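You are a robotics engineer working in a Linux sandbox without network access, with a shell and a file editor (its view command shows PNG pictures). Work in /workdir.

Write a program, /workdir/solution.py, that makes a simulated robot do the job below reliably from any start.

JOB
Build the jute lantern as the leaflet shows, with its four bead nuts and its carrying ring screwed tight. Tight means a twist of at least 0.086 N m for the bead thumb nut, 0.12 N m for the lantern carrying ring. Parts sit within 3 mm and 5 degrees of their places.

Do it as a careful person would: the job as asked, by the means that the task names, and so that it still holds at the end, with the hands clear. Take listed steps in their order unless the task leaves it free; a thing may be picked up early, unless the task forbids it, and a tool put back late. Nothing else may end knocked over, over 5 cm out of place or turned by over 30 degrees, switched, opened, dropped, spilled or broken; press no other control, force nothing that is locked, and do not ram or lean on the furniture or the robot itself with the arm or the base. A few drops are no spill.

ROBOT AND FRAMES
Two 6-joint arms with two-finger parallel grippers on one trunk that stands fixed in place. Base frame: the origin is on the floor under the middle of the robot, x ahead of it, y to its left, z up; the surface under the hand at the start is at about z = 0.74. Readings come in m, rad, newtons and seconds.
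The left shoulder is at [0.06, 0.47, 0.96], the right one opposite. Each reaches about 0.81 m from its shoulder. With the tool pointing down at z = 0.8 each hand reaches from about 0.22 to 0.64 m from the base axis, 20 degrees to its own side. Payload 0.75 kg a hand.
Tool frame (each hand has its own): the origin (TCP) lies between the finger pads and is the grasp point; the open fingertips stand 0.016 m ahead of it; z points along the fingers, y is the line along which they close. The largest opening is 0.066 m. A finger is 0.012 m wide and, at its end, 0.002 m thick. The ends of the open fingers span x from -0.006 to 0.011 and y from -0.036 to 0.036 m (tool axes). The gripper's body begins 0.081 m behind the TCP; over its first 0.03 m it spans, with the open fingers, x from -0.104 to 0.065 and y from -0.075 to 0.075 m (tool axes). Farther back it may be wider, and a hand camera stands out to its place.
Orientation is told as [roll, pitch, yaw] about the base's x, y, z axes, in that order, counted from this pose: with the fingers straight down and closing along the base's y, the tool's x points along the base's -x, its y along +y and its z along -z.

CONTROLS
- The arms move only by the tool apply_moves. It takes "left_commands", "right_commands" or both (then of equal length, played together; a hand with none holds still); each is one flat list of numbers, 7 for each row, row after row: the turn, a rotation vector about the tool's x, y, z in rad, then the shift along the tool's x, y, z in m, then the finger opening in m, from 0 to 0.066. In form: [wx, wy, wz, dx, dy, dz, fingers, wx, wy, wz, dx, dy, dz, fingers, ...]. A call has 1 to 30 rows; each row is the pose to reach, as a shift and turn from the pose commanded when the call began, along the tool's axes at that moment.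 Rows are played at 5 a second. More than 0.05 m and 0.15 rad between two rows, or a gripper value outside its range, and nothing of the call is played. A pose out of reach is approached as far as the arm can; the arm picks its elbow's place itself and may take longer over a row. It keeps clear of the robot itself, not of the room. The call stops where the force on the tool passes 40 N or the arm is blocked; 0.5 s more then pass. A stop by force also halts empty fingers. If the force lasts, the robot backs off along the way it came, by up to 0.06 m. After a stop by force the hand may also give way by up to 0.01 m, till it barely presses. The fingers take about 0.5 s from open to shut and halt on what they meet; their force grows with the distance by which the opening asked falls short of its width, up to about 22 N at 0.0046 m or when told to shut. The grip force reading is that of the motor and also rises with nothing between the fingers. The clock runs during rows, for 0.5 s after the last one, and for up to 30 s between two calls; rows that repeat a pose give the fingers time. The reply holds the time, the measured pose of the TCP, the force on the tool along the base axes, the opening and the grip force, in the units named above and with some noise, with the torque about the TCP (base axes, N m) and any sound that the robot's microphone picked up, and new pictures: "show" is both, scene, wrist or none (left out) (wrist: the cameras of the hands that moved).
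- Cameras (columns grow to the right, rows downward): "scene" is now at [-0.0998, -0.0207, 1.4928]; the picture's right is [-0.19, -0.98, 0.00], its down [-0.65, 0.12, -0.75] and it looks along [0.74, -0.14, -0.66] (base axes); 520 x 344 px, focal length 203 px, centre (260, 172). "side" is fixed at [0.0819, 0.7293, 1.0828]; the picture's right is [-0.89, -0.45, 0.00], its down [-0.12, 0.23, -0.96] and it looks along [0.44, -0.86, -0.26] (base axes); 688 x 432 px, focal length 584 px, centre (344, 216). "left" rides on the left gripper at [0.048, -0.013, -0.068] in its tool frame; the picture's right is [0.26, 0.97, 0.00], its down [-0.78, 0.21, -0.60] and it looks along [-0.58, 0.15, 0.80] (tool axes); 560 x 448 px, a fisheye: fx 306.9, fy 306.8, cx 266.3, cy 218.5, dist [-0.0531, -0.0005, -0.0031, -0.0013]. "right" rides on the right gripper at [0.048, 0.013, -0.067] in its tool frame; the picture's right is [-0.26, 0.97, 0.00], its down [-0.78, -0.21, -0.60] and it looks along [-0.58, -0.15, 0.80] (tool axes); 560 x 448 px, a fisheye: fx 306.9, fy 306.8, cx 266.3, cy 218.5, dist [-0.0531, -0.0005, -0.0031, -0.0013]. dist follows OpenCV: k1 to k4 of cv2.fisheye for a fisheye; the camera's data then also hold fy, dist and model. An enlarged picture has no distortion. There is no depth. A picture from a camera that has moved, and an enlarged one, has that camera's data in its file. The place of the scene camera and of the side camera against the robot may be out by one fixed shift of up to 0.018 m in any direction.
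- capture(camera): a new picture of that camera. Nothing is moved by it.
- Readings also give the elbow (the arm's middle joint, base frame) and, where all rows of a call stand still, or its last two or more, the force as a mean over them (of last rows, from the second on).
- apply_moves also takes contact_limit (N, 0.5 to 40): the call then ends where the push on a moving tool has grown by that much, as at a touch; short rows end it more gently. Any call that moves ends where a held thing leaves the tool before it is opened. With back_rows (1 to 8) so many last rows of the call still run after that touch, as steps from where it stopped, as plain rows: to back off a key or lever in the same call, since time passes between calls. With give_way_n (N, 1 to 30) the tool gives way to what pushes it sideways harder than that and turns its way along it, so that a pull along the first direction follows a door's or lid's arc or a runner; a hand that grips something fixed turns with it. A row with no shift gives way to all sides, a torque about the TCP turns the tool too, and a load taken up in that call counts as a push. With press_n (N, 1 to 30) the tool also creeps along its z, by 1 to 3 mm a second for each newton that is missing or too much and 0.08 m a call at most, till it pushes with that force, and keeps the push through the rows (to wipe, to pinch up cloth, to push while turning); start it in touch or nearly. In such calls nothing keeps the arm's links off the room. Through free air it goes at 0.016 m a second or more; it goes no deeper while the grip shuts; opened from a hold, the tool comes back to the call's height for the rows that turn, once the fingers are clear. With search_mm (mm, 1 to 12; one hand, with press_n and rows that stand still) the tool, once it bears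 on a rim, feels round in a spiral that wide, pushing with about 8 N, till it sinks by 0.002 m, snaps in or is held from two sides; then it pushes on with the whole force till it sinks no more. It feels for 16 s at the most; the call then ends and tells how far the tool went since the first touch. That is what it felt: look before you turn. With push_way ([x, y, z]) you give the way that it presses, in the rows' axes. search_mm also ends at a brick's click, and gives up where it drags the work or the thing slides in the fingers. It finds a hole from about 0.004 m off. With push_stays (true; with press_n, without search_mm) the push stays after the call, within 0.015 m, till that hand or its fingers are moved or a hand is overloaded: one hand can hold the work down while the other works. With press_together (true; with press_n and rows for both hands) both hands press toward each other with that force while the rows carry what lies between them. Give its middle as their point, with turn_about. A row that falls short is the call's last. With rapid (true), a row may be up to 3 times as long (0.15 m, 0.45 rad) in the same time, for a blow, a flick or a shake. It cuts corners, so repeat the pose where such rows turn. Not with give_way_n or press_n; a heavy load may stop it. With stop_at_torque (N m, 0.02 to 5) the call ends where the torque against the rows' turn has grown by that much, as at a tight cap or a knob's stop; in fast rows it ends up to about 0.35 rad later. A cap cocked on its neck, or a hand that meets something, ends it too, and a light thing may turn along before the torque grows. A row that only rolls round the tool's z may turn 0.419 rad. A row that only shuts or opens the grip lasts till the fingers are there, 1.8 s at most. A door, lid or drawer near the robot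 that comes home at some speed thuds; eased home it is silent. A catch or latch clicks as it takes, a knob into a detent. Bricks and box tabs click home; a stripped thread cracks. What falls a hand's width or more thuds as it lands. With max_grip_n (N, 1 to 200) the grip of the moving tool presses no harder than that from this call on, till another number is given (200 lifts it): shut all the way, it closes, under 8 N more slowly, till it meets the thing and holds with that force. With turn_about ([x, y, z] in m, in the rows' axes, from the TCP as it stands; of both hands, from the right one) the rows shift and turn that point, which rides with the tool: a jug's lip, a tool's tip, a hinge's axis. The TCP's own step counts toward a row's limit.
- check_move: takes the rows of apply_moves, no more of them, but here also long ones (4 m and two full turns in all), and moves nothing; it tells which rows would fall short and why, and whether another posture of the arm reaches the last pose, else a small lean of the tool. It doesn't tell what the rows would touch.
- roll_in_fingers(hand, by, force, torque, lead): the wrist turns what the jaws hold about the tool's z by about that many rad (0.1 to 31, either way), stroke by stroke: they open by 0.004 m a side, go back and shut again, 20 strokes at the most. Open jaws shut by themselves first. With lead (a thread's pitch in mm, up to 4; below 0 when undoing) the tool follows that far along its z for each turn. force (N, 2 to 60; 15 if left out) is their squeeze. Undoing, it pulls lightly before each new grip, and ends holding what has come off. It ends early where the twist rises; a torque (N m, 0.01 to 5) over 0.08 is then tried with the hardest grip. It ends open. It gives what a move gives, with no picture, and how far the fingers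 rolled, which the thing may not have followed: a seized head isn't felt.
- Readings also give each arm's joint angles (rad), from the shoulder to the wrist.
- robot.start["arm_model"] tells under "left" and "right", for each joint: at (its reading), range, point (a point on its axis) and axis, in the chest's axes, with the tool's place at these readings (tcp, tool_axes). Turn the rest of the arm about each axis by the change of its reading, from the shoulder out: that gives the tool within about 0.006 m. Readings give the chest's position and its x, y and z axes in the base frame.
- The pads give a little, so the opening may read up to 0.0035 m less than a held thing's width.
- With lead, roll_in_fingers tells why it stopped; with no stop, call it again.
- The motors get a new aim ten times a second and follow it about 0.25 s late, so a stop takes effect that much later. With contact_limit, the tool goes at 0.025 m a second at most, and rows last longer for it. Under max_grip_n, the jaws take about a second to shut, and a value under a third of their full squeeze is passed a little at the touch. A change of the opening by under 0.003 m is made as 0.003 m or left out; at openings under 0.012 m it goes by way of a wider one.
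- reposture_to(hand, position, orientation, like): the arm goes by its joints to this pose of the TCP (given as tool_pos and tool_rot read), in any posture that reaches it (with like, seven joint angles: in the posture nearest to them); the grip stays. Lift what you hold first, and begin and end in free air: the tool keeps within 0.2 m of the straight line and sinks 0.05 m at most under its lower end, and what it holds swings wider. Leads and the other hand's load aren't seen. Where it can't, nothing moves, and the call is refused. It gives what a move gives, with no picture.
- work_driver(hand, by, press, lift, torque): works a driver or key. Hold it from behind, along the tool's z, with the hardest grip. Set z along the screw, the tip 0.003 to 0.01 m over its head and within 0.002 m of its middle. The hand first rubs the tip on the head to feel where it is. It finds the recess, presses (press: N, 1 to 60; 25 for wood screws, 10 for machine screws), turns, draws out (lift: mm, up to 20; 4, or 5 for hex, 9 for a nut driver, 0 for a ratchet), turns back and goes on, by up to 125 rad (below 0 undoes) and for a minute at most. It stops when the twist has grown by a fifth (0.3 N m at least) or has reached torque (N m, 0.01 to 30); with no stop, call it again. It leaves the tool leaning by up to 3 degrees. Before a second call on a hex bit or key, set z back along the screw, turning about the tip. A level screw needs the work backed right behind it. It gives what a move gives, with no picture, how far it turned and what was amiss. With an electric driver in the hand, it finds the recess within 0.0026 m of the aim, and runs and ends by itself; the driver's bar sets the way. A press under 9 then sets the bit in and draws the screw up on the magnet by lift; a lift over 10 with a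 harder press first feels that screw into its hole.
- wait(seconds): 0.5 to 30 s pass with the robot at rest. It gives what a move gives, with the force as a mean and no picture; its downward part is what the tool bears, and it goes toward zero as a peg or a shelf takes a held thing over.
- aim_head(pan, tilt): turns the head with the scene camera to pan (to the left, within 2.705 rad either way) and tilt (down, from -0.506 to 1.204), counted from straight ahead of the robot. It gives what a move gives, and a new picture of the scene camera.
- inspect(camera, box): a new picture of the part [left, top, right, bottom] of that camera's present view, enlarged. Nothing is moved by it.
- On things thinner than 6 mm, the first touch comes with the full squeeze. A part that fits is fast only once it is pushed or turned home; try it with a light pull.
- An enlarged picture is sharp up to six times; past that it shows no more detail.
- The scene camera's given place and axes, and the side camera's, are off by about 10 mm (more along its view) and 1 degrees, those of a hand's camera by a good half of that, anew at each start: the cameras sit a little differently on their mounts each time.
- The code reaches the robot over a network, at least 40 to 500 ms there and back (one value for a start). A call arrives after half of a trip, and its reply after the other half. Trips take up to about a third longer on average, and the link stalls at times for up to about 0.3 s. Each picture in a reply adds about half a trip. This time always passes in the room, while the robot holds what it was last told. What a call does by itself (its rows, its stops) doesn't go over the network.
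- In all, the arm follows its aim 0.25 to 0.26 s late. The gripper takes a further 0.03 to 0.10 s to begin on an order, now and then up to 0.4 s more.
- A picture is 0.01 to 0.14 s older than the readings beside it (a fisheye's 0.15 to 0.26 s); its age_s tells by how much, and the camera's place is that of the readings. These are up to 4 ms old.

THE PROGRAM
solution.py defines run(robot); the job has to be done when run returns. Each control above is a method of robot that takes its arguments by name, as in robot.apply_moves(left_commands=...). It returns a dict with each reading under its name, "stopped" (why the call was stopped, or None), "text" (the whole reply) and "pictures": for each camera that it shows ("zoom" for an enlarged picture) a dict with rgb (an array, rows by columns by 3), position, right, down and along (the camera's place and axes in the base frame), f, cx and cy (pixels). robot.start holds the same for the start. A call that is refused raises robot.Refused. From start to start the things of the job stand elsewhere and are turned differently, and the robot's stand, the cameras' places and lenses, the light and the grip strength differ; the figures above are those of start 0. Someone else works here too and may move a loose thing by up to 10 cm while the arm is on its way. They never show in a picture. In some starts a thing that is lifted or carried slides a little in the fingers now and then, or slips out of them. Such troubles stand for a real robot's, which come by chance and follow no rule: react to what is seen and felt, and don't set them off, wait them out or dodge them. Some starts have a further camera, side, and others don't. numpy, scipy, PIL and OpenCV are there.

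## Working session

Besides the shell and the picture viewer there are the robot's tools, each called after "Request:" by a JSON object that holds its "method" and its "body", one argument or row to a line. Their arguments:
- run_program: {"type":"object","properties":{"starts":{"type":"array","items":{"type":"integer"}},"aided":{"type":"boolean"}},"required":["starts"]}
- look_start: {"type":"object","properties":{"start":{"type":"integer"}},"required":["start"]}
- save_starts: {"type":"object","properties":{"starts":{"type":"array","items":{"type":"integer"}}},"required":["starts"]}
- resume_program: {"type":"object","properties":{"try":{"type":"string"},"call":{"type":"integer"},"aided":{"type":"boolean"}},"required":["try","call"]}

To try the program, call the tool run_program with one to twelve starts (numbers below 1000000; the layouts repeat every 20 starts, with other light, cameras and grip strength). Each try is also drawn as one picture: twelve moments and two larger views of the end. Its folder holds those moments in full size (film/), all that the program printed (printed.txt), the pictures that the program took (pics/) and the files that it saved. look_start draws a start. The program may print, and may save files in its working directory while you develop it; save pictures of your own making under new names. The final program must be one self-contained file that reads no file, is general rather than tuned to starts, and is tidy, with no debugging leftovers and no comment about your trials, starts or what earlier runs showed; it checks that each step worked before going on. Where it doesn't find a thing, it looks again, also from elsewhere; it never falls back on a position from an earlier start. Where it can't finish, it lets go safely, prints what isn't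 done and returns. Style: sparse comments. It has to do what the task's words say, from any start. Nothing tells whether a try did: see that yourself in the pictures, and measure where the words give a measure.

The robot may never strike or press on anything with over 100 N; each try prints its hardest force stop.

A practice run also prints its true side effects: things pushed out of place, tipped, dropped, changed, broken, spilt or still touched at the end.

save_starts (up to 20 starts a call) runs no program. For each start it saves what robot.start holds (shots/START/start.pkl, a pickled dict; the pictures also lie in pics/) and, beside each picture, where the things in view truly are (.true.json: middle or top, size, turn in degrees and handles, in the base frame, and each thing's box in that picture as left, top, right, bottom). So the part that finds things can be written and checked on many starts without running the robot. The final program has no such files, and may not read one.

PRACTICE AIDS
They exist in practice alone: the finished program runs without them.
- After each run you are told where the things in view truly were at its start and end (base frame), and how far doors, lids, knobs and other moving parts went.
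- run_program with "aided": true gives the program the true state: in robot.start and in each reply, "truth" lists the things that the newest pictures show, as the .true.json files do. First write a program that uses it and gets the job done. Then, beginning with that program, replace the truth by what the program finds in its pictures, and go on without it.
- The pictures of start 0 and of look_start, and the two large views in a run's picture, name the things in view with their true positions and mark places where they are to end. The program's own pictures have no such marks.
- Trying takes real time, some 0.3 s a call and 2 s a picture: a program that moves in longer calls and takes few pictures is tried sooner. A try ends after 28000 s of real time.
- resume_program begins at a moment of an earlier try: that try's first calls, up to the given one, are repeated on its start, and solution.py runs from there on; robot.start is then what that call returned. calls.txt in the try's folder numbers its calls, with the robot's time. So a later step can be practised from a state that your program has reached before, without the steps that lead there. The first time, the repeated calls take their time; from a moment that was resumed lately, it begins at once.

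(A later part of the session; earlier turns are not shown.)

```bash
cd /workdir; cat src/j_job.py
```

```text
# ---------------------------------------------------------------- the job

RELAY = 1.2
STANDS = dict(post=yawed(EYE, 360, 45), ring=yawed(RING_LYING, 360, 45), candle=[EYE] + yawed(ON_SIDE, 360, 45))
# Pitch and depth of the thread, the turns before the twist is felt for, the squeeze to turn with,
# the rise in twist that shows the part tight, and the step between readings of the twist.
THREADS = dict(nut=(0.75 * MM, 5.0 * MM, 6.1, 20, 0.12, 0.2), ring=(1.0 * MM, 6.0 * MM, 5.75, 18, 0.16, 0.17))


class Planner(Finder):
    """Each plan is a cost and the first thing to do."""

    def stage(self, arm, part, grips, poses, rise, spare=1.0, more=()):
        return Stage(arm, grips, poses, rise, self.obstacles(arm, [part], False) + list(more), spare, len(grips.T) == 1)

    def sources(self, part):
        """For each arm that may begin: its grips, and the stage of picking up unless it holds the part already."""
        arm, grips, poses = self.holder(part), self.grips[part.name], part.T @ TURNS[part.name]
        if arm:
            grips = arm.hold[None]
            grips.T = inv(arm.grip)[None]
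            return {arm: (grips, [])}
        if part.name in FLIPS and lean_of(part.T) > 0.5:
            poses = np.r_[poses, part.T @ FLIPS[part.name] @ TURNS[part.name]]
        return {arm: (grips, [self.stage(arm, part, grips, poses, LIFT)]) for arm in self.arms}

    def begin(self, arm, part, grip, poses, then):
        return then if arm.held is part else partial(self.pick, arm, part, grip, poses[0], LIFT)

    def at_place(self, arm, part, grips, place):
        """A socket or candle that has sagged in the hand may go in leaning a little."""
        leans = np.r_[[0 * UP], circle(6) * 2.5 * DEG, circle(8) * 5 * DEG][:None if len(grips.T) == 1 and part.name in ROUND else 1]
        drops, i, k = grid(place.drops, range(len(leans)), range(len(place.turns)))
        poses = shifted(place.T @ frame(turn(leans[i])) @ place.turns[k], np.outer(drops, UP))
        stage = self.stage(arm, part, grips, poses, place.mouths[0] + 0.014 - drops[:, None, None], 0.5)
        lean = norm(leans[i], axis=1)
        stage.cost += np.where(lean * part.shape.width < drops + place.slack, 1.0 * (drops > 0) + 40 * drops + 16 * lean, np.inf)[:, None]
        return stage

    def last_leg(self, arm, part, place):
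        """Where the part is to go after a change of grip; a lying candle has to be stood up first."""
        grips = self.grips[part.name]
        if part.name != 'candle' or lean_of(part.T) < 0.5:
            return self.at_place(arm, part, grips, place)
        stage = self.stage(arm, part, grips, at(*self.free_spots(part)[0]) @ TURNS[part.name], LIFT)
        stage.cost += RELAY
        return stage

    def plan(self, parts, place, straight=True):
        """The cheapest way for one of the parts to its place: straight, by way of the mat, or from hand to hand."""
        best, sources = (np.inf, None, None), {part: self.sources(part) for part in parts}
        for part in parts if straight else []:
            for arm, (grips, picks) in sources[part].items():
                cost, j, poses = cheapest(*picks, self.at_place(arm, part, grips, place), limit=best[0])
                if poses:
                    best = cost, part, self.begin(arm, part, grips[j], poses, partial(self.insert, arm, place, poses[-1]))
        for part in parts:
            puts = {arm: self.last_leg(arm, part, place) for arm in self.arms}
            least = min(cheapest(*picks)[0] if picks else 0 for _, picks in sources[part].values())
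            least += RELAY + min(cheapest(stage, limit=best[0] - RELAY - least)[0] for stage in puts.values())
            for ways in [self.handovers] * (part.name in ('panel', 'plate')) + [self.stopovers]:
                if least < best[0]:
                    best = min([best, *ways(part, sources[part], puts, best[0])], key=first)
        note('PLAN', place.kind, best[0], best[2] and best[2].func.__name__, best[2] and [a.name for a in best[2].args if isinstance(a, Arm)][0])
        return best

    def free_spots(self, part):
        """Spots on the mat with room for the part, those first that both hands reach well and that were seen bare."""
        points = np.c_[tuple(grid(np.arange(-0.16, 0.11, 0.03), np.arange(-0.27, 0.28, 0.03), [0]))]
        size = 0.03 if part.name == 'ring' else part.shape.width
        things = [thing for thing in self.landmarks[1:] + self.parts if thing is not part] + [self.leaflet]
        room = clearance(np.c_[points + 0.008 * UP, np.full(len(points), size)][:, None], things, 0.06)
        far = np.max([norm(points - arm.frames(HOME)[0][:3, 3], axis=1) for arm in self.arms], 0)
        around = (points[:, None] + np.r_[circle(6), [UP * 0]] * size).reshape(-1, 3)
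        bare = np.any([survey.bare(around, []) for survey in self.overviews], 0).reshape(len(points), -1).all(1)
        fixtures = self.bench.shape.corners[self.bench.shape.corners[:, 2] > 0]
        fits = (room > max(0.02, 0.6 * size)) & (points[:, 0] - size > DIM['mat_x0'] * MM) & (norm(points - part.p, axis=1) > 1.2 * size)
        fits &= norm((points[:, None] - fixtures)[..., :2], axis=2).min(1) > 0.8 * size
        return points[fits][np.argsort((far - 2 * room - bare)[fits])]

    def stands(self, part):
        """Poses in which the part can be left, each with the way to leave it there."""
        if part.name not in ('panel', 'plate'):
            turns = STANDS.get(part.name, [EYE])[:1 if part.name == 'candle' and lean_of(part.T) < 0.5 else None]
            for point, R in itertools.product(self.free_spots(part)[:8 if len(turns) == 1 else 4], turns):
                yield resting(part.shape, R, point), self.set_down
        elif self.holder(part):
            for point in HOLDERS[part.name]:
                slot = Place(part.name, self.bench, point, [14])
                if not any(slot.has_entered(other) for other in self.loose(part.name)):
                    yield slot.T, partial(self.slot_in, slot) if part.name == 'panel' else self.set_down

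    def stopovers(self, part, sources, puts, limit):
        for T, leave in self.stands(part):
            poses = T @ TURNS[part.name]
            rest = RELAY + min(cheapest(self.stage(arm, part, put.grips, poses, LIFT), put, limit=limit - RELAY)[0]
                               for arm, put in puts.items())
            for arm, (grips, picks) in sources.items() if rest < limit else []:
                cost, j, found = cheapest(*picks, self.stage(arm, part, grips, poses, LIFT), limit=limit - rest)
                if found:
                    limit = cost + rest - 0.05
                    yield cost + rest, part, self.begin(arm, part, grips[j], found, partial(leave, arm, found[-1]))

    def handovers(self, part, sources, puts, limit):
        for giver, (grips, picks) in sources.items():
            taker = self.other(giver)
            for ahead, yaw in itertools.product((0.3, 0.37), vec(0, 25, -25, 50, -50) * DEG):
                poses = at(*carry(self.trunk.T, vec(ahead, 0, 0))[:2], 0.2, yaw) @ TURNS[part.name]
                take = self.stage(taker, part, puts[taker].grips, poses, 0)
                for _ in range(8):
                    rest, k, taken = cheapest(take, puts[taker], limit=limit - RELAY)
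                    if not taken:
                        break
                    grip = take.grips[k]
                    T = taken[0] @ grip.T
                    hands = [body for step in (0, T[:3, :3] @ grip.out) for body in taker.bodies(taker.solve(shifted(T, step)), grip.gap())]
                    cost, j, found = cheapest(*picks, self.stage(giver, part, grips, poses, 0, more=hands), limit=limit - RELAY - rest)
                    if found:
                        limit = cost + rest + RELAY - 0.05
                        then = partial(self.hand_over, giver, found[-1], grip, inv(found[-1]) @ taken[0])
                        yield cost + rest + RELAY, part, self.begin(giver, part, grips[j], found, then)
                        break
                    take.cost[norm((poses[:, None] @ take.grips.T - T)[..., :3, 3], axis=-1) < 0.008] = np.inf


class Builder(Planner):
    def __init__(self, robot):
        super().__init__(robot)
        self.done, self.mishaps = [], (Trouble, robot.Refused, ValueError, IndexError)

    def places(self):
        """The leaflet's steps in their order."""
        base, rod = self.base, DIM['rod']
        yield Place('socket', base, (0, 0, 12), [6], drops=[3])
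        yield Place('candle', base, (0, 0, 15.5), [14.5], drops=[8])
        for k in (0, 3, 1, 2):
            yield Place('post', base, (*np.multiply(CORNERS[k], rod), 12), [129, 108, 6], np.pi + k * np.pi / 2)
        for i, j in ((1, 0), (-1, 0), (0, 1), (0, -1)):
            posts = [part for part in self.built if part.name == 'post' and part.p @ (i, j, 0) > 0]
            label = 'lattice' if j else 'rosette'
            yield Place('panel', base, (i * rod, j * rod, 18), [100], abs(j) * np.pi / 2, label, posts, drops=[10, 20, 30, 40])
        yield Place('plate', base, (0, 0, 118), [23])
        plate = self.built[-1]
        for k in (0, 3, 1, 2):
            yield Place('nut', base, (*np.multiply(CORNERS[k], rod), 139), [9.5], slack=1.5)
        yield Place('roof', plate, (0, 0, 1), [7], guides=[plate])
        roof = self.built[-1]
        yield Place('ring', roof, (0, 0, DIM['knob_z'] + 6.4), [3.6], guides=[roof], slack=1.0)

    def candidates(self, place):
        return [part for part in self.loose(place.kind) if part.label == place.label]

    def choose(self, place):
        """Looks the bench over and returns the part that is best taken next."""
        self.scan()
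        if not self.candidates(place):
            self.hunt(lambda: self.candidates(place))
        parts = self.candidates(place)
        if not parts:
            for roof in self.loose('roof'):
                self.set_aside(roof)
            raise Trouble(f'no {place.kind} is in sight')
        part = parts[0] if len(parts) == 1 else self.plan(parts, place)[1] or parts[0]
        return part if part.name in HOLDERS and part.shown else self.examine(part)

    def fetch(self, part, place, regrip):
        """Gets the part into its place, and returns the arm that holds it there."""
        for _ in range(7):
            action = self.plan([part], place, not regrip)[2] or regrip and self.plan([part], place)[2] or self.room_for(part)
            if not action:
                break
            action()
            if action.func == self.insert:
                return action.args[0]
            regrip = False
        raise Trouble(f'no hand can bring the {part.name} to its place')

    def room_for(self, part):
        """What to do where no way to its place is open: lay the part down, or move away the one that hems it in."""
        def gap(other):
            return norm(other.p - part.p) - other.shape.width

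        others = [other for other in self.loose() if other is not part and other.name not in ('panel', 'plate') and gap(other) < 0.07]
        mover = part if self.holder(part) else min(others, key=gap, default=None)
        return mover and partial(self.set_aside, mover)

    def set_aside(self, part):
        """Leaves the part on a stand or, failing that, on the mat in a posture that the hand can give it."""
        postures = [part.T[:3, :3]] + yawed(ON_SIDE, 360, 45) * (part.name in ('nut', 'post'))
        spots = [(resting(part.shape, R, point), self.set_down) for R in postures for point in self.free_spots(part)[:24:2]]
        sources = self.sources(part)
        for (T, leave), (arm, (grips, picks)) in itertools.product([*self.stands(part), *spots], sources.items()):
            _, j, poses = cheapest(*picks, self.stage(arm, part, grips, T @ TURNS[part.name], LIFT))
            if poses:
                if picks:
                    self.pick(arm, part, grips[j], poses[0], LIFT)
                return leave(arm, poses[-1])
        raise Trouble(f'the {part.name} cannot be set aside')

    def reseat(self, part, place):
        """Takes hold again of a part that has stuck on its way in, and brings it home."""
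        (_, j, poses), arm = min([(cheapest(*picks), arm) for arm, (_, picks) in self.sources(part).items()], key=lambda way: way[0][0])
        if not poses:
            raise Trouble(f'no hand can reach the stuck {part.name}')
        self.pick(arm, part, self.grips[part.name][j], poses[0], 0)
        self.insert(arm, place, place.T @ place.turn_of(part))
        return arm

    def sits(self, part, place, eyes):
        """Measures a part that has been let go in its place, or above it to slide home."""
        (middle, radius), fall = self.spot(part), max(place.miss(part)[1], 0)
        if place.rise(part) > 2.5 * MM:
            self.look(eyes, spots=[(middle - UP * fall / 2, radius + fall / 2)])
            part.cov = spread(1, 1.5, 1, 1.2)
            place.confine(part)
            poses = shifted(part.T, np.outer(np.arange(-fall, 2 * MM, 3 * MM), UP))
            self.likeliest(part, [*poses, place.T @ at(0, 0, 0, place.yaw(part))], part.cov)
        for wide in (1, 9):
            part.cov = wide * spread(1, 1.5, 1, 2)
            place.confine(part)
            (share, _), = self.look(eyes, [part], [self.spot(part)])
            if share > 0.45:
                break
        aside, height, lean = place.miss(part)
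        note('PLACED', part.name, share, aside / MM, height / MM, lean / DEG)
        if share < 0.25:
            self.forget(part)
            raise Trouble(f'the {part.name} has left its place')
        return aside < 3 * MM and place.rise(part) < place.slack + MM and lean < 5 * DEG

    def put(self, place, attempt):
        part = next((part for part in self.parts if part not in self.built and part.name == place.kind
                     and (self.holder(part) or place.has_entered(part))), None) or self.choose(place)
        stuck = bool(place.has_entered(part) and not self.holder(part))
        if not (stuck and self.sits(part, place, self.hover(*self.spot(part), [part]))):
            arm = self.reseat(part, place) if stuck else self.fetch(part, place, attempt % 2 == 0 and bool(self.holder(part)))
            self.jostled()
            self.let_go(arm)
            if not self.sits(part, place, [arm, self.other(arm), self.head]):
                raise Trouble(f'the {part.name} does not sit in its place')
        if place.kind not in THREADS:
            place.settle(part)
        self.built.append(part)

    def roof_sits(self):
        """Judges by the last views, for a stroke can lift the roof out and drag it round, or spin the ring back."""
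        seat, (roof, ring) = self.done[-1], self.built[-2:]
        was, height = roof.T, (inv(roof.T) @ ring.T)[2, 3]
        lifted = seat.T @ seat.turn_of(roof) @ frame(rot_z(vec(0, -15, 15, -30, 30, -45) * DEG), 6 * MM * UP)
        if self.likeliest(roof, [was, *lifted], spread(3, 5, 3, 3), 0.68) < 0.45:
            roof.T = was
        sits = seat.rise(roof) < 2.5 * MM
        if sits:
            seat.settle(roof)
        yaws = yaw_of(inv(roof.T) @ ring.T) + np.arange(0, 180, 30) * DEG
        self.likeliest(ring, roof.T @ frame(rot_z(yaws), height * UP), spread(0.3, 10, 0.4, 0.8), 0.66)
        return sits

    def right_roof(self):
        """Looks at the roof and, while it is out, takes it by its ring and sets it back into the plate."""
        seat, (roof, ring), grips = self.done[-1], self.built[-2:], self.grips['turn ring']
        for _ in range(5):
            self.look(self.hover(*self.spot(ring), [ring]), [roof, ring], [(0.09 * UP, 0.13), self.spot(ring)])
            if self.roof_sits():
                return
            move = seat.T @ seat.turn_of(roof) @ inv(roof.T)
            ways = [(*cheapest(*(self.stage(arm, ring, grips, pose[None], 0) for pose in (T, move @ T))), arm)
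                    for arm in self.arms for T in ring.T @ spins(4)]
            _, j, poses, arm = min(ways, key=first)
            if not poses:
                break
            self.park(self.other(arm))
            self.reach(arm, ring, grips[j].moved(inv(ring.T) @ poses[0]))
            arm.set_gap(0, max_grip_n=18)
            goal = move @ arm.hand()
            note('RIGHTING', arm.name, twist_between(roof.T, move @ roof.T) / U, state(self, arm))
            for height in (seat.miss(roof)[1] + MM, -3 * MM):
                arm.slide(shifted(goal, UP * height), 0.003, free=False, rest=3)
            roof.T, ring.T = move @ roof.T, move @ ring.T
            self.let_go(arm)
        raise Trouble('the roof does not go back into the plate')

    def screw(self, place, attempt):
        """Turns the last part home stroke by stroke; judges by its height, the twist that it takes and, for the ring, its standstill."""
        part, ring = self.built[-1], place.kind == 'ring'
        pitch, depth, free_turns, squeeze, torque, step = THREADS[part.name]
        if ring and attempt > 1:
            self.right_roof()
        height = place.miss(part)[1]
        _, arm, grip, high, low = min([self.arc(arm, part, place.T @ at(0, 0, height)) for arm in self.arms], key=first)
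        if not grip:
            raise Trouble(f'no hand can turn the {part.name}')
        note('ARC', part.name, arm.name, np.arccos(-grip.T[2, 2]) / DEG, high / DEG, low / DEG)
        rapid = bool(-grip.T[2, 2] > np.cos(15 * DEG))

        def poses(headings, drops=0.0):
            return place.T @ frame(rot_z(headings), np.multiply.outer(height - drops, UP)) @ grip.T

        def start():
            """A nut can be held at any heading, the ring along or across its loop."""
            askew = np.clip(np.pi / 2 + step - (high - low), 0.03, 0.3)
            lag = (high + askew - place.yaw(part)) % (np.pi / 2) - askew
            return high - max(lag, 0) * ring

        def sweep(begin, end, drop=0.0):
            pace = 15.6 if rapid else 3.3 if ring and drop else 7.8
            shares = np.linspace(0, 1, int(abs(end - begin) / (pace * DEG)) + 2)[1:]
            return arm.solve(poses(begin + shares * (end - begin), shares * drop))

        def wind_back(now):
            if abs(start() - now) > 0.1:
                arm.play(sweep(now, start()), rest=2, rapid=rapid)
            return start()

        self.park(self.other(arm))
        part.T = place.T @ at(0, 0, height, place.yaw(part))
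        heading = start()
        self.reach(arm, part, grip.moved(at(0, 0, 0, heading - place.yaw(part))))
        looked, overrun, felt, idle = place.turned, 0.0, 0, [0.03]
        for _ in range(15 + 20 * ring + int(9 * LAP / (high - low))):
            headings = np.linspace(high, low, 60)
            headings = headings[leeway(arm.solve(poses(headings))) > -0.02]
            high, low = headings[[0, -1]] if len(headings) > 30 else (high, low)
            begin = heading = wind_back(heading)
            self.adjust(arm, poses(heading), carry(place.T, height * UP), 0.7 * MM, 3)
            arm.set_gap(0, max_grip_n=squeeze + 12 * overrun)
            note('shut', state(self, arm))
            if arm.opening < 2.5 * MM:
                raise Trouble(f'the grip missed the {part.name}')
            tight, near, width, yaw = False, False, arm.opening, place.yaw(part)
            while heading > low + 1e-3 and not (tight or ring and near):
                end = max(heading - max(LAP * (free_turns - place.turned), step), low)
                try:
                    arm.play(sweep(heading, end, pitch * (heading - end) / LAP + 0.5 * MM), free=False, rapid=rapid, stop_at_torque=1.4 * torque)
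                except Stopped:
                    tight, end = True, heading + wrap(yaw_of(inv(place.T) @ arm.hand() @ inv(grip.T)) - heading + 2) - 2
                height = max(height - pitch * (heading - end) / LAP, -depth)
                place.turned += max(heading - end, 0.1) / LAP
                heading, twist = end, -arm.moment @ arm.hand()[:3, 2] / max(-grip.T[2, 2], 0.7)
                note('   turn', heading / DEG, 'twist', -twist, tight, state(self, arm), 'lag', (arm.command - arm.q) * 1e3)
                near = place.turned > free_turns - 0.01
                tight |= abs(arm.opening - width) > 2 * MM or near and twist - np.median(idle) > torque
                idle += [twist] * (not near)
            overrun += min((begin - heading) / LAP, max(place.turned - 6.1, 0)) * (height + depth < 1.3 * MM)
            stroke = begin - heading
            part.T = place.T @ at(0, 0, height, yaw - stroke)
            arm.play([arm.q, arm.q], free=False, gap=vec(0, grip.gap()))
            heading = wind_back(heading)
            if near or tight or ring or place.turned > looked + 0.7:
                part.cov, looked = spread(0.3, 18 if tight else 6, 0.4, 0.8), place.turned
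                self.jostled()
                self.look([arm, self.head], [part], [self.spot(part)], starts=48 if tight else 12)
                if ring and not self.roof_sits():
                    raise Trouble('the roof has lifted')
                height = place.miss(part)[1]
            home = near and height + depth < 1.3 * MM
            stalled = ring and stroke > 0.8 * step and abs(wrap(place.yaw(part) - yaw)) < 0.4 * step
            felt = felt + 1 if (tight or stalled) and home else max(felt - 1, 0)
            note('STROKE', 'turns', place.turned, 'height', (height + depth) / MM, 'tight', tight, 'felt', felt, 'over', overrun,
                 'stroke', stroke / DEG, 'followed', wrap(yaw - place.yaw(part)) / DEG)
            if home and (felt >= (2 if stalled else 6 if ring else 3) or overrun > 1.4):
                return self.let_go(arm)
        raise Trouble(f'the {part.name} does not screw home')

    def recover(self, place):
        """Brings both hands into the clear after a mishap."""
        for arm in self.arms:
            if arm.held and not self.has_load(arm):
                self.forget(arm.held)
                arm.held = None
            if arm.held:
                inside = place.has_entered(arm.held)
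                rise = place.mouths[0] + 0.014 - place.miss(arm.held)[1] if inside else LIFT - arm.held.p[2]
                if rise > 0:
                    arm.slide(shifted(arm.hand(), UP * rise), 0.004, rest=2, partly=True)
            elif arm.hold:
                self.let_go(arm)
        self.find_base()

    def persist(self, step, place):
        for attempt in range(1, 11):
            try:
                return step(place, attempt)
            except self.mishaps as trouble:
                note('TROUBLE', repr(trouble))
                last = trouble
            try:
                self.recover(place)
            except self.mishaps as trouble:
                print(f'No clean way out: {trouble}.')
        raise last

    def prepare(self):
        for arm in self.arms:
            arm.sync(HOME)
        self.find_kit()
        self.find_leaflet(self.overview())
        self.scan()
        for arm in self.arms:
            self.tune(arm)
            self.park(arm)

    def fit_in(self, place):
        self.persist(self.put, place)
        if place.kind in THREADS:
            self.persist(self.screw, place)
        self.done.append(place)

    def check_lantern(self):
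        """Looks at the finished lantern with the hands away."""
        for arm in self.arms:
            self.park(arm)
        self.find_base()
        for place, part in zip(self.done[-2:], self.built[-2:]):
            part.cov = spread(1.5, 2, 1.5, 1.5)
            (share, _), = self.look([self.head], [part], [self.spot(part)])
            aside, height, lean = place.miss(part)
            note('FINAL', part.name, share, aside / MM, height / MM, lean / DEG)
            if share < 0.25 or aside > 3 * MM or height > 3 * MM or lean > 5 * DEG:
                raise Trouble(f'the {part.name} has left its place')

    def withdraw(self):
        for arm in self.arms:
            with suppress(*self.mishaps):
                if arm.held:
                    self.set_aside(arm.held)
            try:
                if arm.held:
                    steps = np.outer(np.arange(0, 0.3, 0.002), -UP)
                    hull = arm.hull(arm.solve(shifted(arm.hand(), steps)), arm.opening, arm.load())
                    arm.slide(shifted(arm.hand(), steps[np.argmax(clearance(hull, self.obstacles(arm), 0.01) < 0)]), 0.005, rest=2)
                if arm.hold:
                    self.let_go(arm)
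                self.park(arm)
            except self.mishaps as trouble:
                print(f'The {arm.name} arm stays where it is: {trouble}.')


def run(robot):
    builder = Builder(robot)
    try:
        builder.prepare()
        for place in builder.places():
            builder.fit_in(place)
        builder.check_lantern()
        print('The lantern is built.')
    except builder.mishaps as trouble:
        left = {kind: count - sum(place.kind == kind for place in builder.done) for kind, count in KIT.items()}
        print(f'Not done: {trouble}. Still to fit:', ', '.join(f'{n} x {kind}' for kind, n in left.items() if n) or 'nothing')
        builder.withdraw()
```

```bash
cd /workdir; cat src/h_hands.py src/i_find.py
```

```text
# ---------------------------------------------------------------- basic skills

LIFT = 0.036
# The parts that give in a grip, and the squeeze to hold them with.
SOFT = dict(roof=7, ring=12)
ROUND = ('socket', 'candle')


class Place:
    """Where a kind of part belongs on its anchor.

    On its way in it can catch at the mouths, and from the drops it slides home by itself: both are heights over that place.
    """

    def __init__(self, kind, anchor, point, mouths, yaw=0.0, label=None, guides=(), slack=1.3, drops=()):
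        self.kind, self.anchor, self.label, self.guides = kind, anchor, label, list(guides)
        self.search, self.turned = 0.45 * MM, 0.0
        self.turns, self.drops = TURNS['nut' if kind == 'ring' else kind], vec(0, *drops) * MM
        self.offset, self.mouths, self.slack = at(*vec(*point) * MM, yaw), [mouth * MM for mouth in mouths], slack * MM

    @property
    def T(self):
        return self.anchor.T @ self.offset

    def miss(self, part):
        """How far the part is off sideways, how high it stands, and by how much it leans."""
        local = inv(self.T) @ part.T
        return norm(local[:2, 3]), local[2, 3], lean_of(local)

    def yaw(self, part):
        return yaw_of(inv(self.T) @ part.T)

    def rise(self, part):
        """How high the part's highest side stands over its seat."""
        _, height, lean = self.miss(part)
        return height + max(lean - 0.7 * DEG, 0) * part.shape.width

    def has_entered(self, part):
        aside, height, lean = self.miss(part)
        return aside < 12 * MM and height < self.mouths[0] + 2 * MM and lean < 12 * DEG

    def turn_of(self, part):
        """That one of the part's equal turns which it is nearest to."""
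        return min(self.turns, key=lambda T: abs(yaw_of(inv(self.T @ T) @ part.T)))

    def confine(self, part):
        """A part that is well into its place has only its play to be off sideways."""
        gain = part.cov[:, 3:5] @ np.linalg.inv(part.cov[3:5, 3:5] + np.eye(2) * (0.7 * MM) ** 2)
        part.T, part.cov = nudged(part.T, gain @ (self.T[:2, 3] - part.p[:2])), part.cov - gain @ part.cov[3:5]

    def settle(self, part):
        """Takes the part to rest flat on its seat."""
        local = inv(self.T) @ part.T
        part.T = self.T @ at(*local[:2, 3], 0, yaw_of(local))


class Worker(Cell):
    def __init__(self, robot):
        super().__init__(robot)
        self.grips = make_grips(self.shapes)

    def tune(self, arm):
        """Learns the arm's errors from a few looks at the base."""
        target, good = vec(-0.02, -0.03 * arm.side, 0.03), 0
        for n, (heading, rise) in enumerate([(35, 50), (5, 30), (85, 35), (45, 70), (50, 22), (20, 45), (70, 55), (30, 35)]):
            def wish(h, r, far):
                return 4 * wrap(h - heading * DEG * arm.side) ** 2 + 6 * (r - rise * DEG) ** 2 + 4 * far

            q = self.viewpoint(arm, target, 0.05, wish, self.landmarks, near=0.33 if n == 0 else 0.2)
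            if q is None:
                continue
            self.travel(arm, q, (0.05, 0.016, OPEN, 0.03)[n % 4])
            self.look([arm], spots=[(target, 0.1)])
            good += self.quality > 0.45
            if good < 2 and self.quality < 0.45:
                good = 0
                arm.start_afresh()
            if n < 3 or np.trace(arm.mount.cov[3:, 3:]) > (2 * MM) ** 2:
                self.find_mount(arm)
            if good == 5:
                return
        if good < 3:
            raise Trouble(f'the {arm.name} hand camera does not make out the base')

    def adjust(self, arm, goal, point, tolerance, tries=5):
        """Trims the hand until the point that it carries (given where it is to be) is within tolerance across."""
        local = carry(inv(goal), point)
        for _ in range(tries):
            hand = arm.hand()
            miss, askew = point - carry(hand, local), norm(twist_between(hand, goal)[:3])
            if norm(miss[:2]) < tolerance and abs(miss[2]) < tolerance + MM and askew < 0.8 * DEG:
                return
            arm.slide(goal if askew > 0.5 * DEG else shifted(hand, miss))

    def spot(self, part):
        return carry(part.T, part.shape.middle), 1.15 * part.shape.radius + 4 * MM

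    def holder(self, part):
        return next((arm for arm in self.arms if arm.held is part), None)

    def check_hold(self, arm, eyes, spots, also=(), inside=None):
        """Measures how the held part sits; between flat pads it can slide two ways and pivot."""
        part, hand = arm.held, arm.hand()
        if not self.has_load(arm):
            raise Trouble(f'the {part.name} has left the {arm.name} hand')
        self.squash(arm)
        x, y, z = hand[:3, :3].T
        ways = vec([*y, *np.cross(y, part.p - carry(hand, TIP))], [0, 0, 0, *x], [0, 0, 0, *z]).T * [2.5 * DEG, 2.5 * MM, 2.5 * MM]
        for wide in (1, 16):
            part.cov = wide * (ways @ ways.T + spread(0.8, 0.8, 0.6, 0.6))
            if inside and wide == 1:
                inside.confine(part)
            for body in also:
                body.cov = spread(0.2, 1, 0.4, 0.3)
            (share, count), *_ = self.look(eyes, [part, *also], spots, starts=16 * int(np.sqrt(wide)))
            if share > 0.5:
                return
        if share < 0.3 and count > 8:
            raise Trouble(f'the {part.name} is not in the {arm.name} hand as it should be')

    def squash(self, arm):
        if arm.held.name in SOFT:
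            note('squash', state(self, arm))
            factor = min((arm.opening + 0.7 * MM) / arm.hold.width, 1)
            arm.held.shape = self.shapes[arm.held.name].squashed(arm.grip[1, :3], factor)

    def has_load(self, arm):
        return arm.opening > 0.45 * arm.hold.width

    def reach(self, arm, part, grip):
        """Brings the open fingers round the part."""
        was, T = part.T, part.T @ grip.T
        self.travel(arm, arm.solve(shifted(T, T[:3, :3] @ grip.out)), grip.gap())
        part.cov = spread(1, 3, 2.5, 1.2)
        (share, count), = self.look([arm], [part], [self.spot(part)])
        change = twist_between(was, part.T)
        if share < 0.3 or count < 10 or norm(change[3:]) > 8 * MM or norm(change[:3]) > 10 * DEG:
            part.shown = 0
            raise Trouble(f'the {part.name} is not where it was')
        T, arm.hold = part.T @ grip.T, grip
        near = shifted(T, T[:3, :3] @ (grip.out - 0.018 * unit(grip.out)))
        arm.slide(near)
        self.adjust(arm, near, carry(near, TIP), 1.0 * MM, 3)
        arm.slide(T, 0.005, free=False)
        self.adjust(arm, T, carry(T, TIP), 1.2 * MM, 2)

    def pick(self, arm, part, grip, T, rise):
        """Takes the part, which lies at T, from the bench or from the other hand."""
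        giver, part.T = self.holder(part), T
        if giver:
            giver.take(part)
        else:
            self.park(self.other(arm))
        self.reach(arm, part, grip)
        arm.set_gap(0, rest=1, max_grip_n=SOFT.get(part.name, 200))
        note('grip', part.name, arm.opening / MM, grip.width / MM, twist_between(part.T @ grip.T, arm.hand()) / U)
        if not -2 * MM < grip.width - arm.opening < (10 if part.name in SOFT else 4) * MM:
            raise Trouble(f'the grip missed the {part.name}')
        arm.take(part)
        arm.grip[1, 3] = inv(grip.T)[1, 3]
        if giver:
            self.let_go(giver)
            self.park(giver)
        elif rise:
            arm.slide(shifted(arm.hand(), UP * rise), 0.006, rest=3, partly=True)
        self.squash(arm)
        part.cov = spread(2.5, 2.5, 1.5, 1.5)
        self.look([arm], [part], [self.spot(part)])

    def let_go(self, arm):
        """Opens as wide as there is room for, and backs off until the fingers are clear."""
        hand, grip = arm.hand(), arm.hold
        out = hand[:3, :3] @ grip.out
        q = arm.solve(shifted(hand, np.outer([0, 0.5, 1], out)))
        things = self.obstacles(arm, [part for part in self.parts if norm(part.p - carry(hand, inv(grip.T)[:3, 3])) < 8 * MM])
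        roomy = [share for share in (2, 1.5, 1, 0.75) if clearance(arm.hull(q, grip.gap(share)), things, 0.01).min() > 3 * MM]
        arm.play([arm.q], free=False)
        if arm.held:
            arm.held.shape, arm.held = self.shapes[arm.held.name], None
        arm.set_gap(grip.gap(max(roomy, default=0.5)), max_grip_n=200)
        arm.hold = None
        arm.slide(shifted(hand, out), 0.007, rest=3, partly=True)

    def watch(self, arm, point, radius, skip):
        """Brings the idle hand's camera to see the point across the working hand's line of sight."""
        helper, way = self.other(arm), point - arm.camera().p

        def wish(heading, rise, far):
            return 1.2 * np.cos(heading - np.arctan2(way[1], way[0])) ** 2 + 4 * far + 1.5 * (rise - 0.55) ** 2

        q = self.viewpoint(helper, point, radius, wish, skip, near=0.19, also=[arm.held.p + 9 * MM * circle(12)])
        if q is None:
            return [arm, self.head]
        self.travel(helper, q)
        return [arm, helper, self.head]

    def bring(self, arm, T, tolerance):
        self.adjust(arm, T @ inv(arm.grip), T[:3, 3], tolerance)

    def lower(self, arm, T):
        arm.slide(T @ inv(arm.grip), 0.003, free=False, rest=3)

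    def has_room(self, arm, T):
        q = arm.solve(T @ inv(arm.grip))[None]
        return leeway(q)[0] > -0.025 and clearance(arm.hull(q, arm.opening), self.obstacles(arm), 0.01)[0] > -2 * MM

    def insert(self, arm, place, goal):
        """Lowers the held part to its place in short steps, pecking at each mouth and wherever else it catches."""
        part, top, goal, axis = arm.held, place.mouths[0], inv(place.T) @ goal, arm.grip[:3, 2]
        drop, goal[2, 3] = goal[2, 3], 0
        floor, bias = drop if drop > MM else -3 * MM, 0 * UP
        misses, due, guided, inside = 0, np.inf, False, False
        radius = max(0.03, 1.1 * norm(part.shape.corners[:, :2], axis=1).max())

        def over(height, misses=0):
            aside = bias + (0.45 * MM if inside else place.search) * np.sqrt(misses // 2) * rot_z(2.4 * misses)[:, 0]
            return shifted(place.T @ goal @ at(0, 0, 0, 0.4 * MM / part.shape.width * (0, 1, -1)[misses % 3]), aside + UP * height)

        if not place.has_entered(part):
            self.park(self.other(arm))
            self.travel(arm, arm.solve(over(top + 0.014) @ inv(arm.grip)))
        eyes = self.watch(arm, over(top)[:3, 3], 0.7 * radius, [part, self.base, *place.guides])
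        for _ in range(50):
            spot = over(0)[:3, 3] + UP * np.clip(part.p[2] - over(0)[2, 3] - 5 * MM, 0, top)
            watching = ([arm], [], ()) if guided else (eyes, [(spot, radius)], place.guides)
            self.check_hold(arm, *watching, inside and place)
            height = place.miss(part)[1]
            note('insert', part.name, 'h', height / MM, 'due', due / MM, 'misses', misses, twist_between(over(height), part.T)[:5] / U[:5], arm.moment)
            if height < place.slack + drop:
                return
            if part.name in ROUND and norm(arm.grip[:3, 2] - axis) > 1.5 * DEG and not self.has_room(arm, over(drop)):
                raise Trouble(f'the {part.name} has tilted in the hand')
            height = place.rise(part)
            mouth = max([m for m in place.mouths if m < height + 2 * MM], default=0)
            if height > due and arm.has_crept():
                continue
            if height > due:
                misses, mouth = misses + 1, max(mouth, height)
                if misses > 14:
                    break
                self.jostled()
                bias = np.clip(bias + (place.T[:3, 3] - part.p) * vec(0.5, 0.5, 0) * inside, -1.5 * MM, 1.5 * MM)
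                arm.slide(over(mouth + 4 * MM) @ inv(arm.grip), 0.004)
            elif due < np.inf and not guided:
                misses = 0
            inside = mouth < top - 2 * MM
            if height > mouth + 20 * MM or not mouth:
                aim = max(height - 26 * MM, mouth + 4 * MM if mouth else floor)
                due, guided = aim + 6 * MM if aim > 0 else place.slack, aim > max(mouth, drop) + 16 * MM
                self.lower(arm, over(aim))
            else:
                self.bring(arm, over(mouth + 2.5 * MM, misses), 0.5 * MM)
                due, guided = max(mouth - 2 * MM, place.slack), False
                self.lower(arm, over(max(mouth - 6 * MM, floor), misses))
        place.search = min(place.search + 0.4 * MM, 1.3 * MM)
        raise Trouble(f'the {part.name} does not go in')

    def set_down(self, arm, T):
        part = arm.held
        self.park(self.other(arm))
        self.travel(arm, arm.solve(shifted(T, UP * 0.018) @ inv(arm.grip)))
        self.check_hold(arm, [arm, self.head], [self.spot(part)])
        self.bring(arm, shifted(T, UP * 0.005), 2 * MM)
        self.lower(arm, shifted(T, -UP * 0.003))
        if part.p[2] > T[2, 3] + 4 * MM:
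            raise Trouble(f'something lies under the {part.name}')
        self.let_go(arm)
        part.T, part.cov = T, spread(1, 3, 2.5, 0.5)
        self.look([arm], [part], [self.spot(part)])

    def slot_in(self, slot, arm, T):
        self.insert(arm, slot, T)
        self.let_go(arm)

    def hand_over(self, giver, T, grip, turn_by):
        part = giver.held
        self.park(self.other(giver))
        self.travel(giver, giver.solve(T @ inv(giver.grip)))
        self.check_hold(giver, [giver], [self.spot(part)])
        self.pick(self.other(giver), part, grip, part.T @ turn_by, 0)

    def arc(self, arm, part, T):
        """The best sweep of this hand round the part at T: its cost, the arm, the grip and the first and last heading."""
        things, headings = self.obstacles(arm, [part], False), np.arange(180, -540, -4) * DEG
        best = np.inf, arm, None, 0, 0
        for grip in self.grips['turn ' + part.name]:
            poses = T @ frame(rot_z(headings[:90])) @ grip.T
            q = arm.solve(poses)
            fine = (leeway(q) > 0.03) & (np.abs(q - np.roll(q, 1, 0)).max(1) < 0.2)
            fine &= leeway(arm.solve(shifted(poses, poses[:, :3, :3] @ grip.out))) > 0
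            if fine.any():
                fine[fine] = clearance(arm.hull(q[fine], grip.gap()), things, 0.01) > 2 * MM
            for start, end in np.flatnonzero(np.diff(np.r_[0, fine, fine, 0].astype(int))).reshape(-1, 2):
                spare = max(end - start - 54, 0) // 2
                high, low = headings[start + spare], headings[end - spare - 1]
                if high - low > 0.3:
                    best = min(best, (grip.cost + 2 / (high - low), arm, grip, high, low), key=first)
        return best

# ---------------------------------------------------------------- finding things

class Finder(Worker):
    def __init__(self, robot):
        super().__init__(robot)
        self.surveys, self.overviews, self.last_seen = [], [], {}

    def find_kit(self):
        """Finds the teal mat in the head camera and measures the base on it."""
        for pan in (0, 0.5, -0.5, 1.0, -1.0):
            picture = self.robot.aim_head(pan=pan, tilt=0.86)['pictures']['scene']
            kit = mat_pose(picture)
            if kit is None:
                continue
            middle = kit[:3, 3] - picture['position']
            picture = self.robot.aim_head(pan=float(np.arctan2(middle[1], middle[0])), tilt=0.86)['pictures']['scene']
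            if self.settle_on(picture, mat_pose(picture)):
                return
        raise Trouble('the mat with the kit is nowhere in sight')

    def settle_on(self, picture, kit):
        if kit is None:
            return False
        self.stand_at(inv(kit))
        camera = Body('scene', inv(kit) @ given_pose(picture), cov=spread(0.6, 0.6, 9, 9))
        self.lock_on(View(picture, camera))
        self.head.saw(camera)
        self.look([self.head], spots=[(vec(0, y, 0.03), 0.13) for y in (-0.28, 0, 0.28)])
        self.stand_at(self.head.pose.T @ inv(given_pose(picture)))
        return self.quality > 0.4

    def overview(self):
        self.look([self.head], spots=[(vec(-0.06, y, 0.02), 0.23) for y in (-0.24, 0.24)])
        return self.views

    def find_leaflet(self, views):
        """Finds the leaflet's white lower edge on the table behind the mat."""
        best = 0.5
        for yaw in np.arange(-16, 17) * DEG:
            points = np.c_[tuple(grid(np.arange(0.13, 0.27, 0.003), np.arange(-0.35, 0.35, 0.005), [-9 * MM]))] @ rot_z(yaw).T
            white = 0
            for view in views:
                tone = tones(view.sample(points))
                white = np.maximum(white, (tone[:, 0] > -0.6) & (np.abs(tone[:, 1:]).max(1) < 0.15))
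            white = white.reshape(-1, 140).astype(np.float32)
            edge = cv2.blur(white[3:] * (1 - white[:-3]), (85, 1), borderType=cv2.BORDER_CONSTANT)
            if edge.max() > best:
                best, self.leaflet.T = edge.max(), at(*points[140 * 3 + edge.argmax(), :2], 0, yaw)

    def loose(self, kind=None):
        held = [arm.held for arm in self.arms]
        return [part for part in self.parts if part not in self.built + held and kind in (None, part.name)]

    def missing(self):
        return [kind for kind, count in KIT.items() if sum(part.name == kind for part in self.parts) < count]

    def survey(self, eye, views):
        """Forgets the loose parts that the views show gone or show better, and takes in the missing ones that they show."""
        self.surveys = [Survey(view, self.bench, self.things()[1:]) for view in views]
        for part in self.loose():
            others = [thing for thing in self.things()[1:] if thing is not part]
            shown, filled = max(survey.match(part, survey.open(others))[2:] for survey in self.surveys)
            if shown > 0.5 and (filled < 0.5 or part.shown < min(shown - 0.1, 0.7)):
                note('GONE', part.name, part.p / MM, shown, filled)
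                self.forget(part)
        for kind in self.missing():
            while kind in self.missing() and self.discover(kind, eye):
                pass

    def scan(self):
        for arm in self.arms:
            self.park(arm)
        self.survey(self.head, self.overview())
        self.overviews = self.surveys

    def forget(self, part):
        self.parts.remove(part)
        self.last_seen[part.name] = part.p

    def discover(self, kind, eye):
        shape, things = self.shapes[kind], self.things()[1:]
        spots = [([(survey.match(Body(kind, T, shape), survey.open(things))[0], T)], survey)
                 for holder in HOLDERS.get(kind, []) for T in [at(*vec(*holder) * MM)] for survey in self.surveys]
        if max([poses[0][0] for poses, _ in spots], default=0) < 0.45:
            spots += [(poses, survey) for survey in self.surveys for poses in survey.search(kind, shape, things)]
        least = 0.45 if kind == 'ring' else 0.36
        for poses, survey in sorted(spots, key=lambda spot: -max(map(first, spot[0])))[:3]:
            trials = [Body(kind, T, shape) for rating, T in poses if rating > max(least, 0.7 * max(map(first, poses)))]
            if not trials:
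                break
            views = eye.close_up(survey.view.camera, *self.spot(trials[0])) or [survey.view]
            share, part = max([(self.study(trial, views, 3), trial) for trial in trials], key=first)
            rating, _, part.shown, _ = survey.match(part, survey.open(things))
            note('FOUND', kind, share, rating, part.shown, pose_text(part.T))
            if share > 0.45 and rating > least:
                if kind == 'panel':
                    part.label = 'rosette' if self.redness(part, views[0]) > 0.1 else 'lattice'
                self.parts.append(part)
                return True
        return False

    def hover(self, point, radius, skip):
        """Brings a hand's camera over the point if there is room, and returns the cameras that see it."""
        for arm in sorted(self.arms, key=lambda arm: norm(arm.frames(HOME)[0][:3, 3] - point)):
            self.park(self.other(arm))
            q = self.viewpoint(arm, point, radius, lambda heading, rise, far: 2 * (rise - 1.15) ** 2 + 3 * far, skip, near=0.19)
            if q is not None:
                self.travel(arm, q, OPEN)
                return [arm, self.head]
        return [self.head]

    def peer(self, point, radius, skip=()):
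        """Surveys the surroundings of the point with a hand's camera; returns each camera's closest view."""
        eyes = self.hover(point, radius, skip)
        if len(eyes) == 1:
            return []
        self.look(eyes, spots=[(point, 1.6 * radius)])
        self.survey(eyes[0], self.views[:1])
        return list({view.camera: view for view in self.views}.values())

    def hunt(self, wanted):
        """Looks into what the head camera cannot see, until wanted() is true."""
        points = np.c_[tuple(grid(np.arange(-0.21, 0.22, 0.02), np.arange(-0.48, 0.49, 0.02), [0.01]))]
        unseen = clearance(np.c_[points, 0 * points[:, 0]][:, None], self.things()[1:], 0.02) > 0.01
        off_mat = norm(points - np.clip(points, (-0.19, -0.39, 0), (0.13, 0.39, 1)), axis=1)
        hope = np.exp(-off_mat / 0.04) + sum(2 * np.exp(-norm(points - p, axis=1) / 0.07) for p in self.last_seen.values())
        nearby = np.exp(-np.sum((points[:, None] - points) ** 2, -1) / 0.04 ** 2)
        for _ in range(14):
            for survey in self.surveys:
                unseen &= ~survey.bare(points, self.things()[1:])
            if wanted() or not unseen.any():
                break
            k = np.argmax(nearby @ (unseen * hope) * unseen)
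            unseen &= nearby[k] < 0.5
            note('HUNT', points[k] / MM, self.missing())
            self.peer(points[k], 0.03)

    def examine(self, part):
        """Finds the part anew from close by, and returns it as two cameras see it."""
        middle = carry(part.T, part.shape.middle)
        if part.name not in HOLDERS:
            part.shown = 0
        views = self.peer(middle, part.shape.radius, [part])
        for found in self.loose(part.name):
            if norm(carry(found.T, part.shape.middle) - middle) < max(part.shape.radius, 0.015):
                if views:
                    self.study(found, views, 3)
                note('EXAMINED', found.name, pose_text(found.T))
                return found
        # Glare may hide a part's colours and still leave its outline.
        if part.name not in self.missing() or self.study(part, views, 3) < 0.5:
            raise Trouble(f'the {part.name} is not where it was')
        note('KEPT', part.name, pose_text(part.T))
        self.parts.append(part)
        return part

    def study(self, part, views, doubt):
        """Tries the ways in which the part may be turned and keeps the one that the views bear out best."""
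        things, shape = [thing for thing in self.things() if thing is not part], part.shape
        middle, ray = carry(part.T, shape.middle), unit(part.p - views[0].camera.p)
        uneven = np.ptp(ground(1.4 * carry(part.T, shape.corners) - 0.4 * middle)) > 0 and (ground(middle) < 0 or part.name in ('ring', 'nut'))
        level = lean_of(part.T) < 0.1 and not uneven and part.name != 'nut'
        surveys = [Survey(view, self.bench, things[1:] + [part]) for view in views if part.name == 'ring']
        trials, candle = [], part.name == 'candle'
        for aspect in [EYE, turn(np.pi * part.T[2, :3])] if candle else ASPECTS.get(part.name, [EYE]):
            R = part.T[:3, :3] @ aspect
            rise = carry(resting(shape, R, middle) - resting(shape, part.T[:3, :3], middle), shape.middle)[2]
            trial = Body(part.name, frame(R, middle - R @ shape.middle + ray * rise / min(ray[2], -0.3)), shape)
            trial.cov = spread(1 if level else 12 if uneven or part.name == 'nut' else 3, 8, doubt, 0.7)
            trial.cov[3:, 3:] += np.outer(ray, ray) * ((7 if uneven else 0.5) * MM) ** 2
            share, _ = fit(views, things + [trial], [trial], [trial], starts=32, rounds=5, spacing=4)[trial]
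            looks = [survey.match(trial, survey.open(things[1:]))[0] for survey in surveys]
            looks = looks or [(flame_shown if candle else hollows_shown)(view, trial, things) for view in views]
            afloat = abs(trial.p[2] - resting(shape, trial.T[:3, :3], middle)[2, 3]) * (part.name == 'nut' and not uneven)
            trials.append((share + 0.7 * np.mean(looks) - afloat / (20 * MM), share, trial))
        _, share, best = max(trials, key=first)
        part.T, part.cov = best.T, best.cov
        return share

    def likeliest(self, part, poses, cov, enough=1.0):
        """Fits the part to the last views from one pose after another and keeps the best; returns the share of it found."""
        trials = []
        for part.T in poses:
            part.cov = cov
            trials.append((fit(self.views, self.things(), [part], [part], starts=36, rounds=6)[part][0], part.T))
            if trials[-1][0] > enough:
                break
        share, part.T = max(trials, key=first)
        note('   likeliest', part.name, [round(trial[0], 2) for trial in trials], pose_text(part.T))
        return share

    def redness(self, part, view):
        points = np.c_[tuple(grid([0], np.linspace(-20, 20, 15), np.linspace(30, 70, 15)))] * MM
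        return np.mean(tones(view.sample(carry(part.T, points)))[:, 1] > 0.55)


def hollows_shown(view, part, things):
    """How well the dark spots on the part agree with its holes and grooves (a correlation)."""
    corners = view.project(carry(part.T, part.shape.corners))
    pixels = np.c_[tuple(grid(*np.linspace(corners.min(0), corners.max(0), 80).T))]
    _, owner, paint, rise = cast(view.camera.p, view.rays(pixels), [part] + things)
    own = (owner == 0) & view.lens.shows(pixels) & ((rise > 0.7) | (part.name != 'post'))
    hollow = np.isin(paint[own], [PAINT['hollow'], PAINT['bore']])
    if not 3 < hollow.sum() < len(hollow):
        return 0
    dark = -tones(cv2.remap(view.rgb, pixels[None, own].astype(np.float32), None, cv2.INTER_LINEAR))[0, :, 0]
    return np.corrcoef(hollow, np.maximum(dark, np.median(dark)))[0, 1]


def flame_shown(view, candle, things):
    """Above zero where orange shows at the flame's place, below zero where it should and does not."""
    points = carry(candle.T, np.outer(np.linspace(43, 53, 8) * MM, UP))
    _, owner, paint, _ = cast(view.camera.p, unit(points - view.camera.p), [candle] + things)
    return np.mean(((owner == 0) & (paint == PAINT['brass'])) * ((tones(view.sample(points))[:, 2] > 0.55) - 0.4))


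def mat_pose(picture):
    """The kit's frame in the robot's, roughly, from the teal that the picture shows at the height of the table."""
    view = View(picture, Body('scene', given_pose(picture)))
    tone = tones(view.level(1))
    teal = (tone[..., 1] < -0.17) & (tone[..., 2] < -0.03)
    points = view.on_level(np.argwhere(teal)[:, ::-1], 0.75)
    cells = ((points[:, :2] + 1) / 0.01).astype(int)
    near = np.all((cells >= 0) & (cells < 200), axis=1)
    plan = np.zeros((200, 200), np.uint8)
    plan[tuple(cells[near].T)] = 1
    _, labels = cv2.connectedComponents(cv2.dilate(cv2.morphologyEx(plan, cv2.MORPH_OPEN, np.ones((2, 2))), np.ones((7, 7))))
    labels = labels[tuple(cells[near].T)]
    if np.count_nonzero(labels) < 500:
        return None
    points = points[near][labels == np.bincount(labels[labels > 0]).argmax()]
    yaws = np.arange(-45, 45, 0.5) * DEG
    ends = np.percentile(points @ rot_z(yaws), [0.2, 99.8], axis=1)
    k = np.prod((ends[1] - ends[0])[:, :2], axis=1).argmin()
    return frame(rot_z(yaws[k])) @ at(*(ends[:, k].mean(0) - vec(DIM['mat_x0'] + DIM['mat_x1'], 0, 0) * MM / 2))
```

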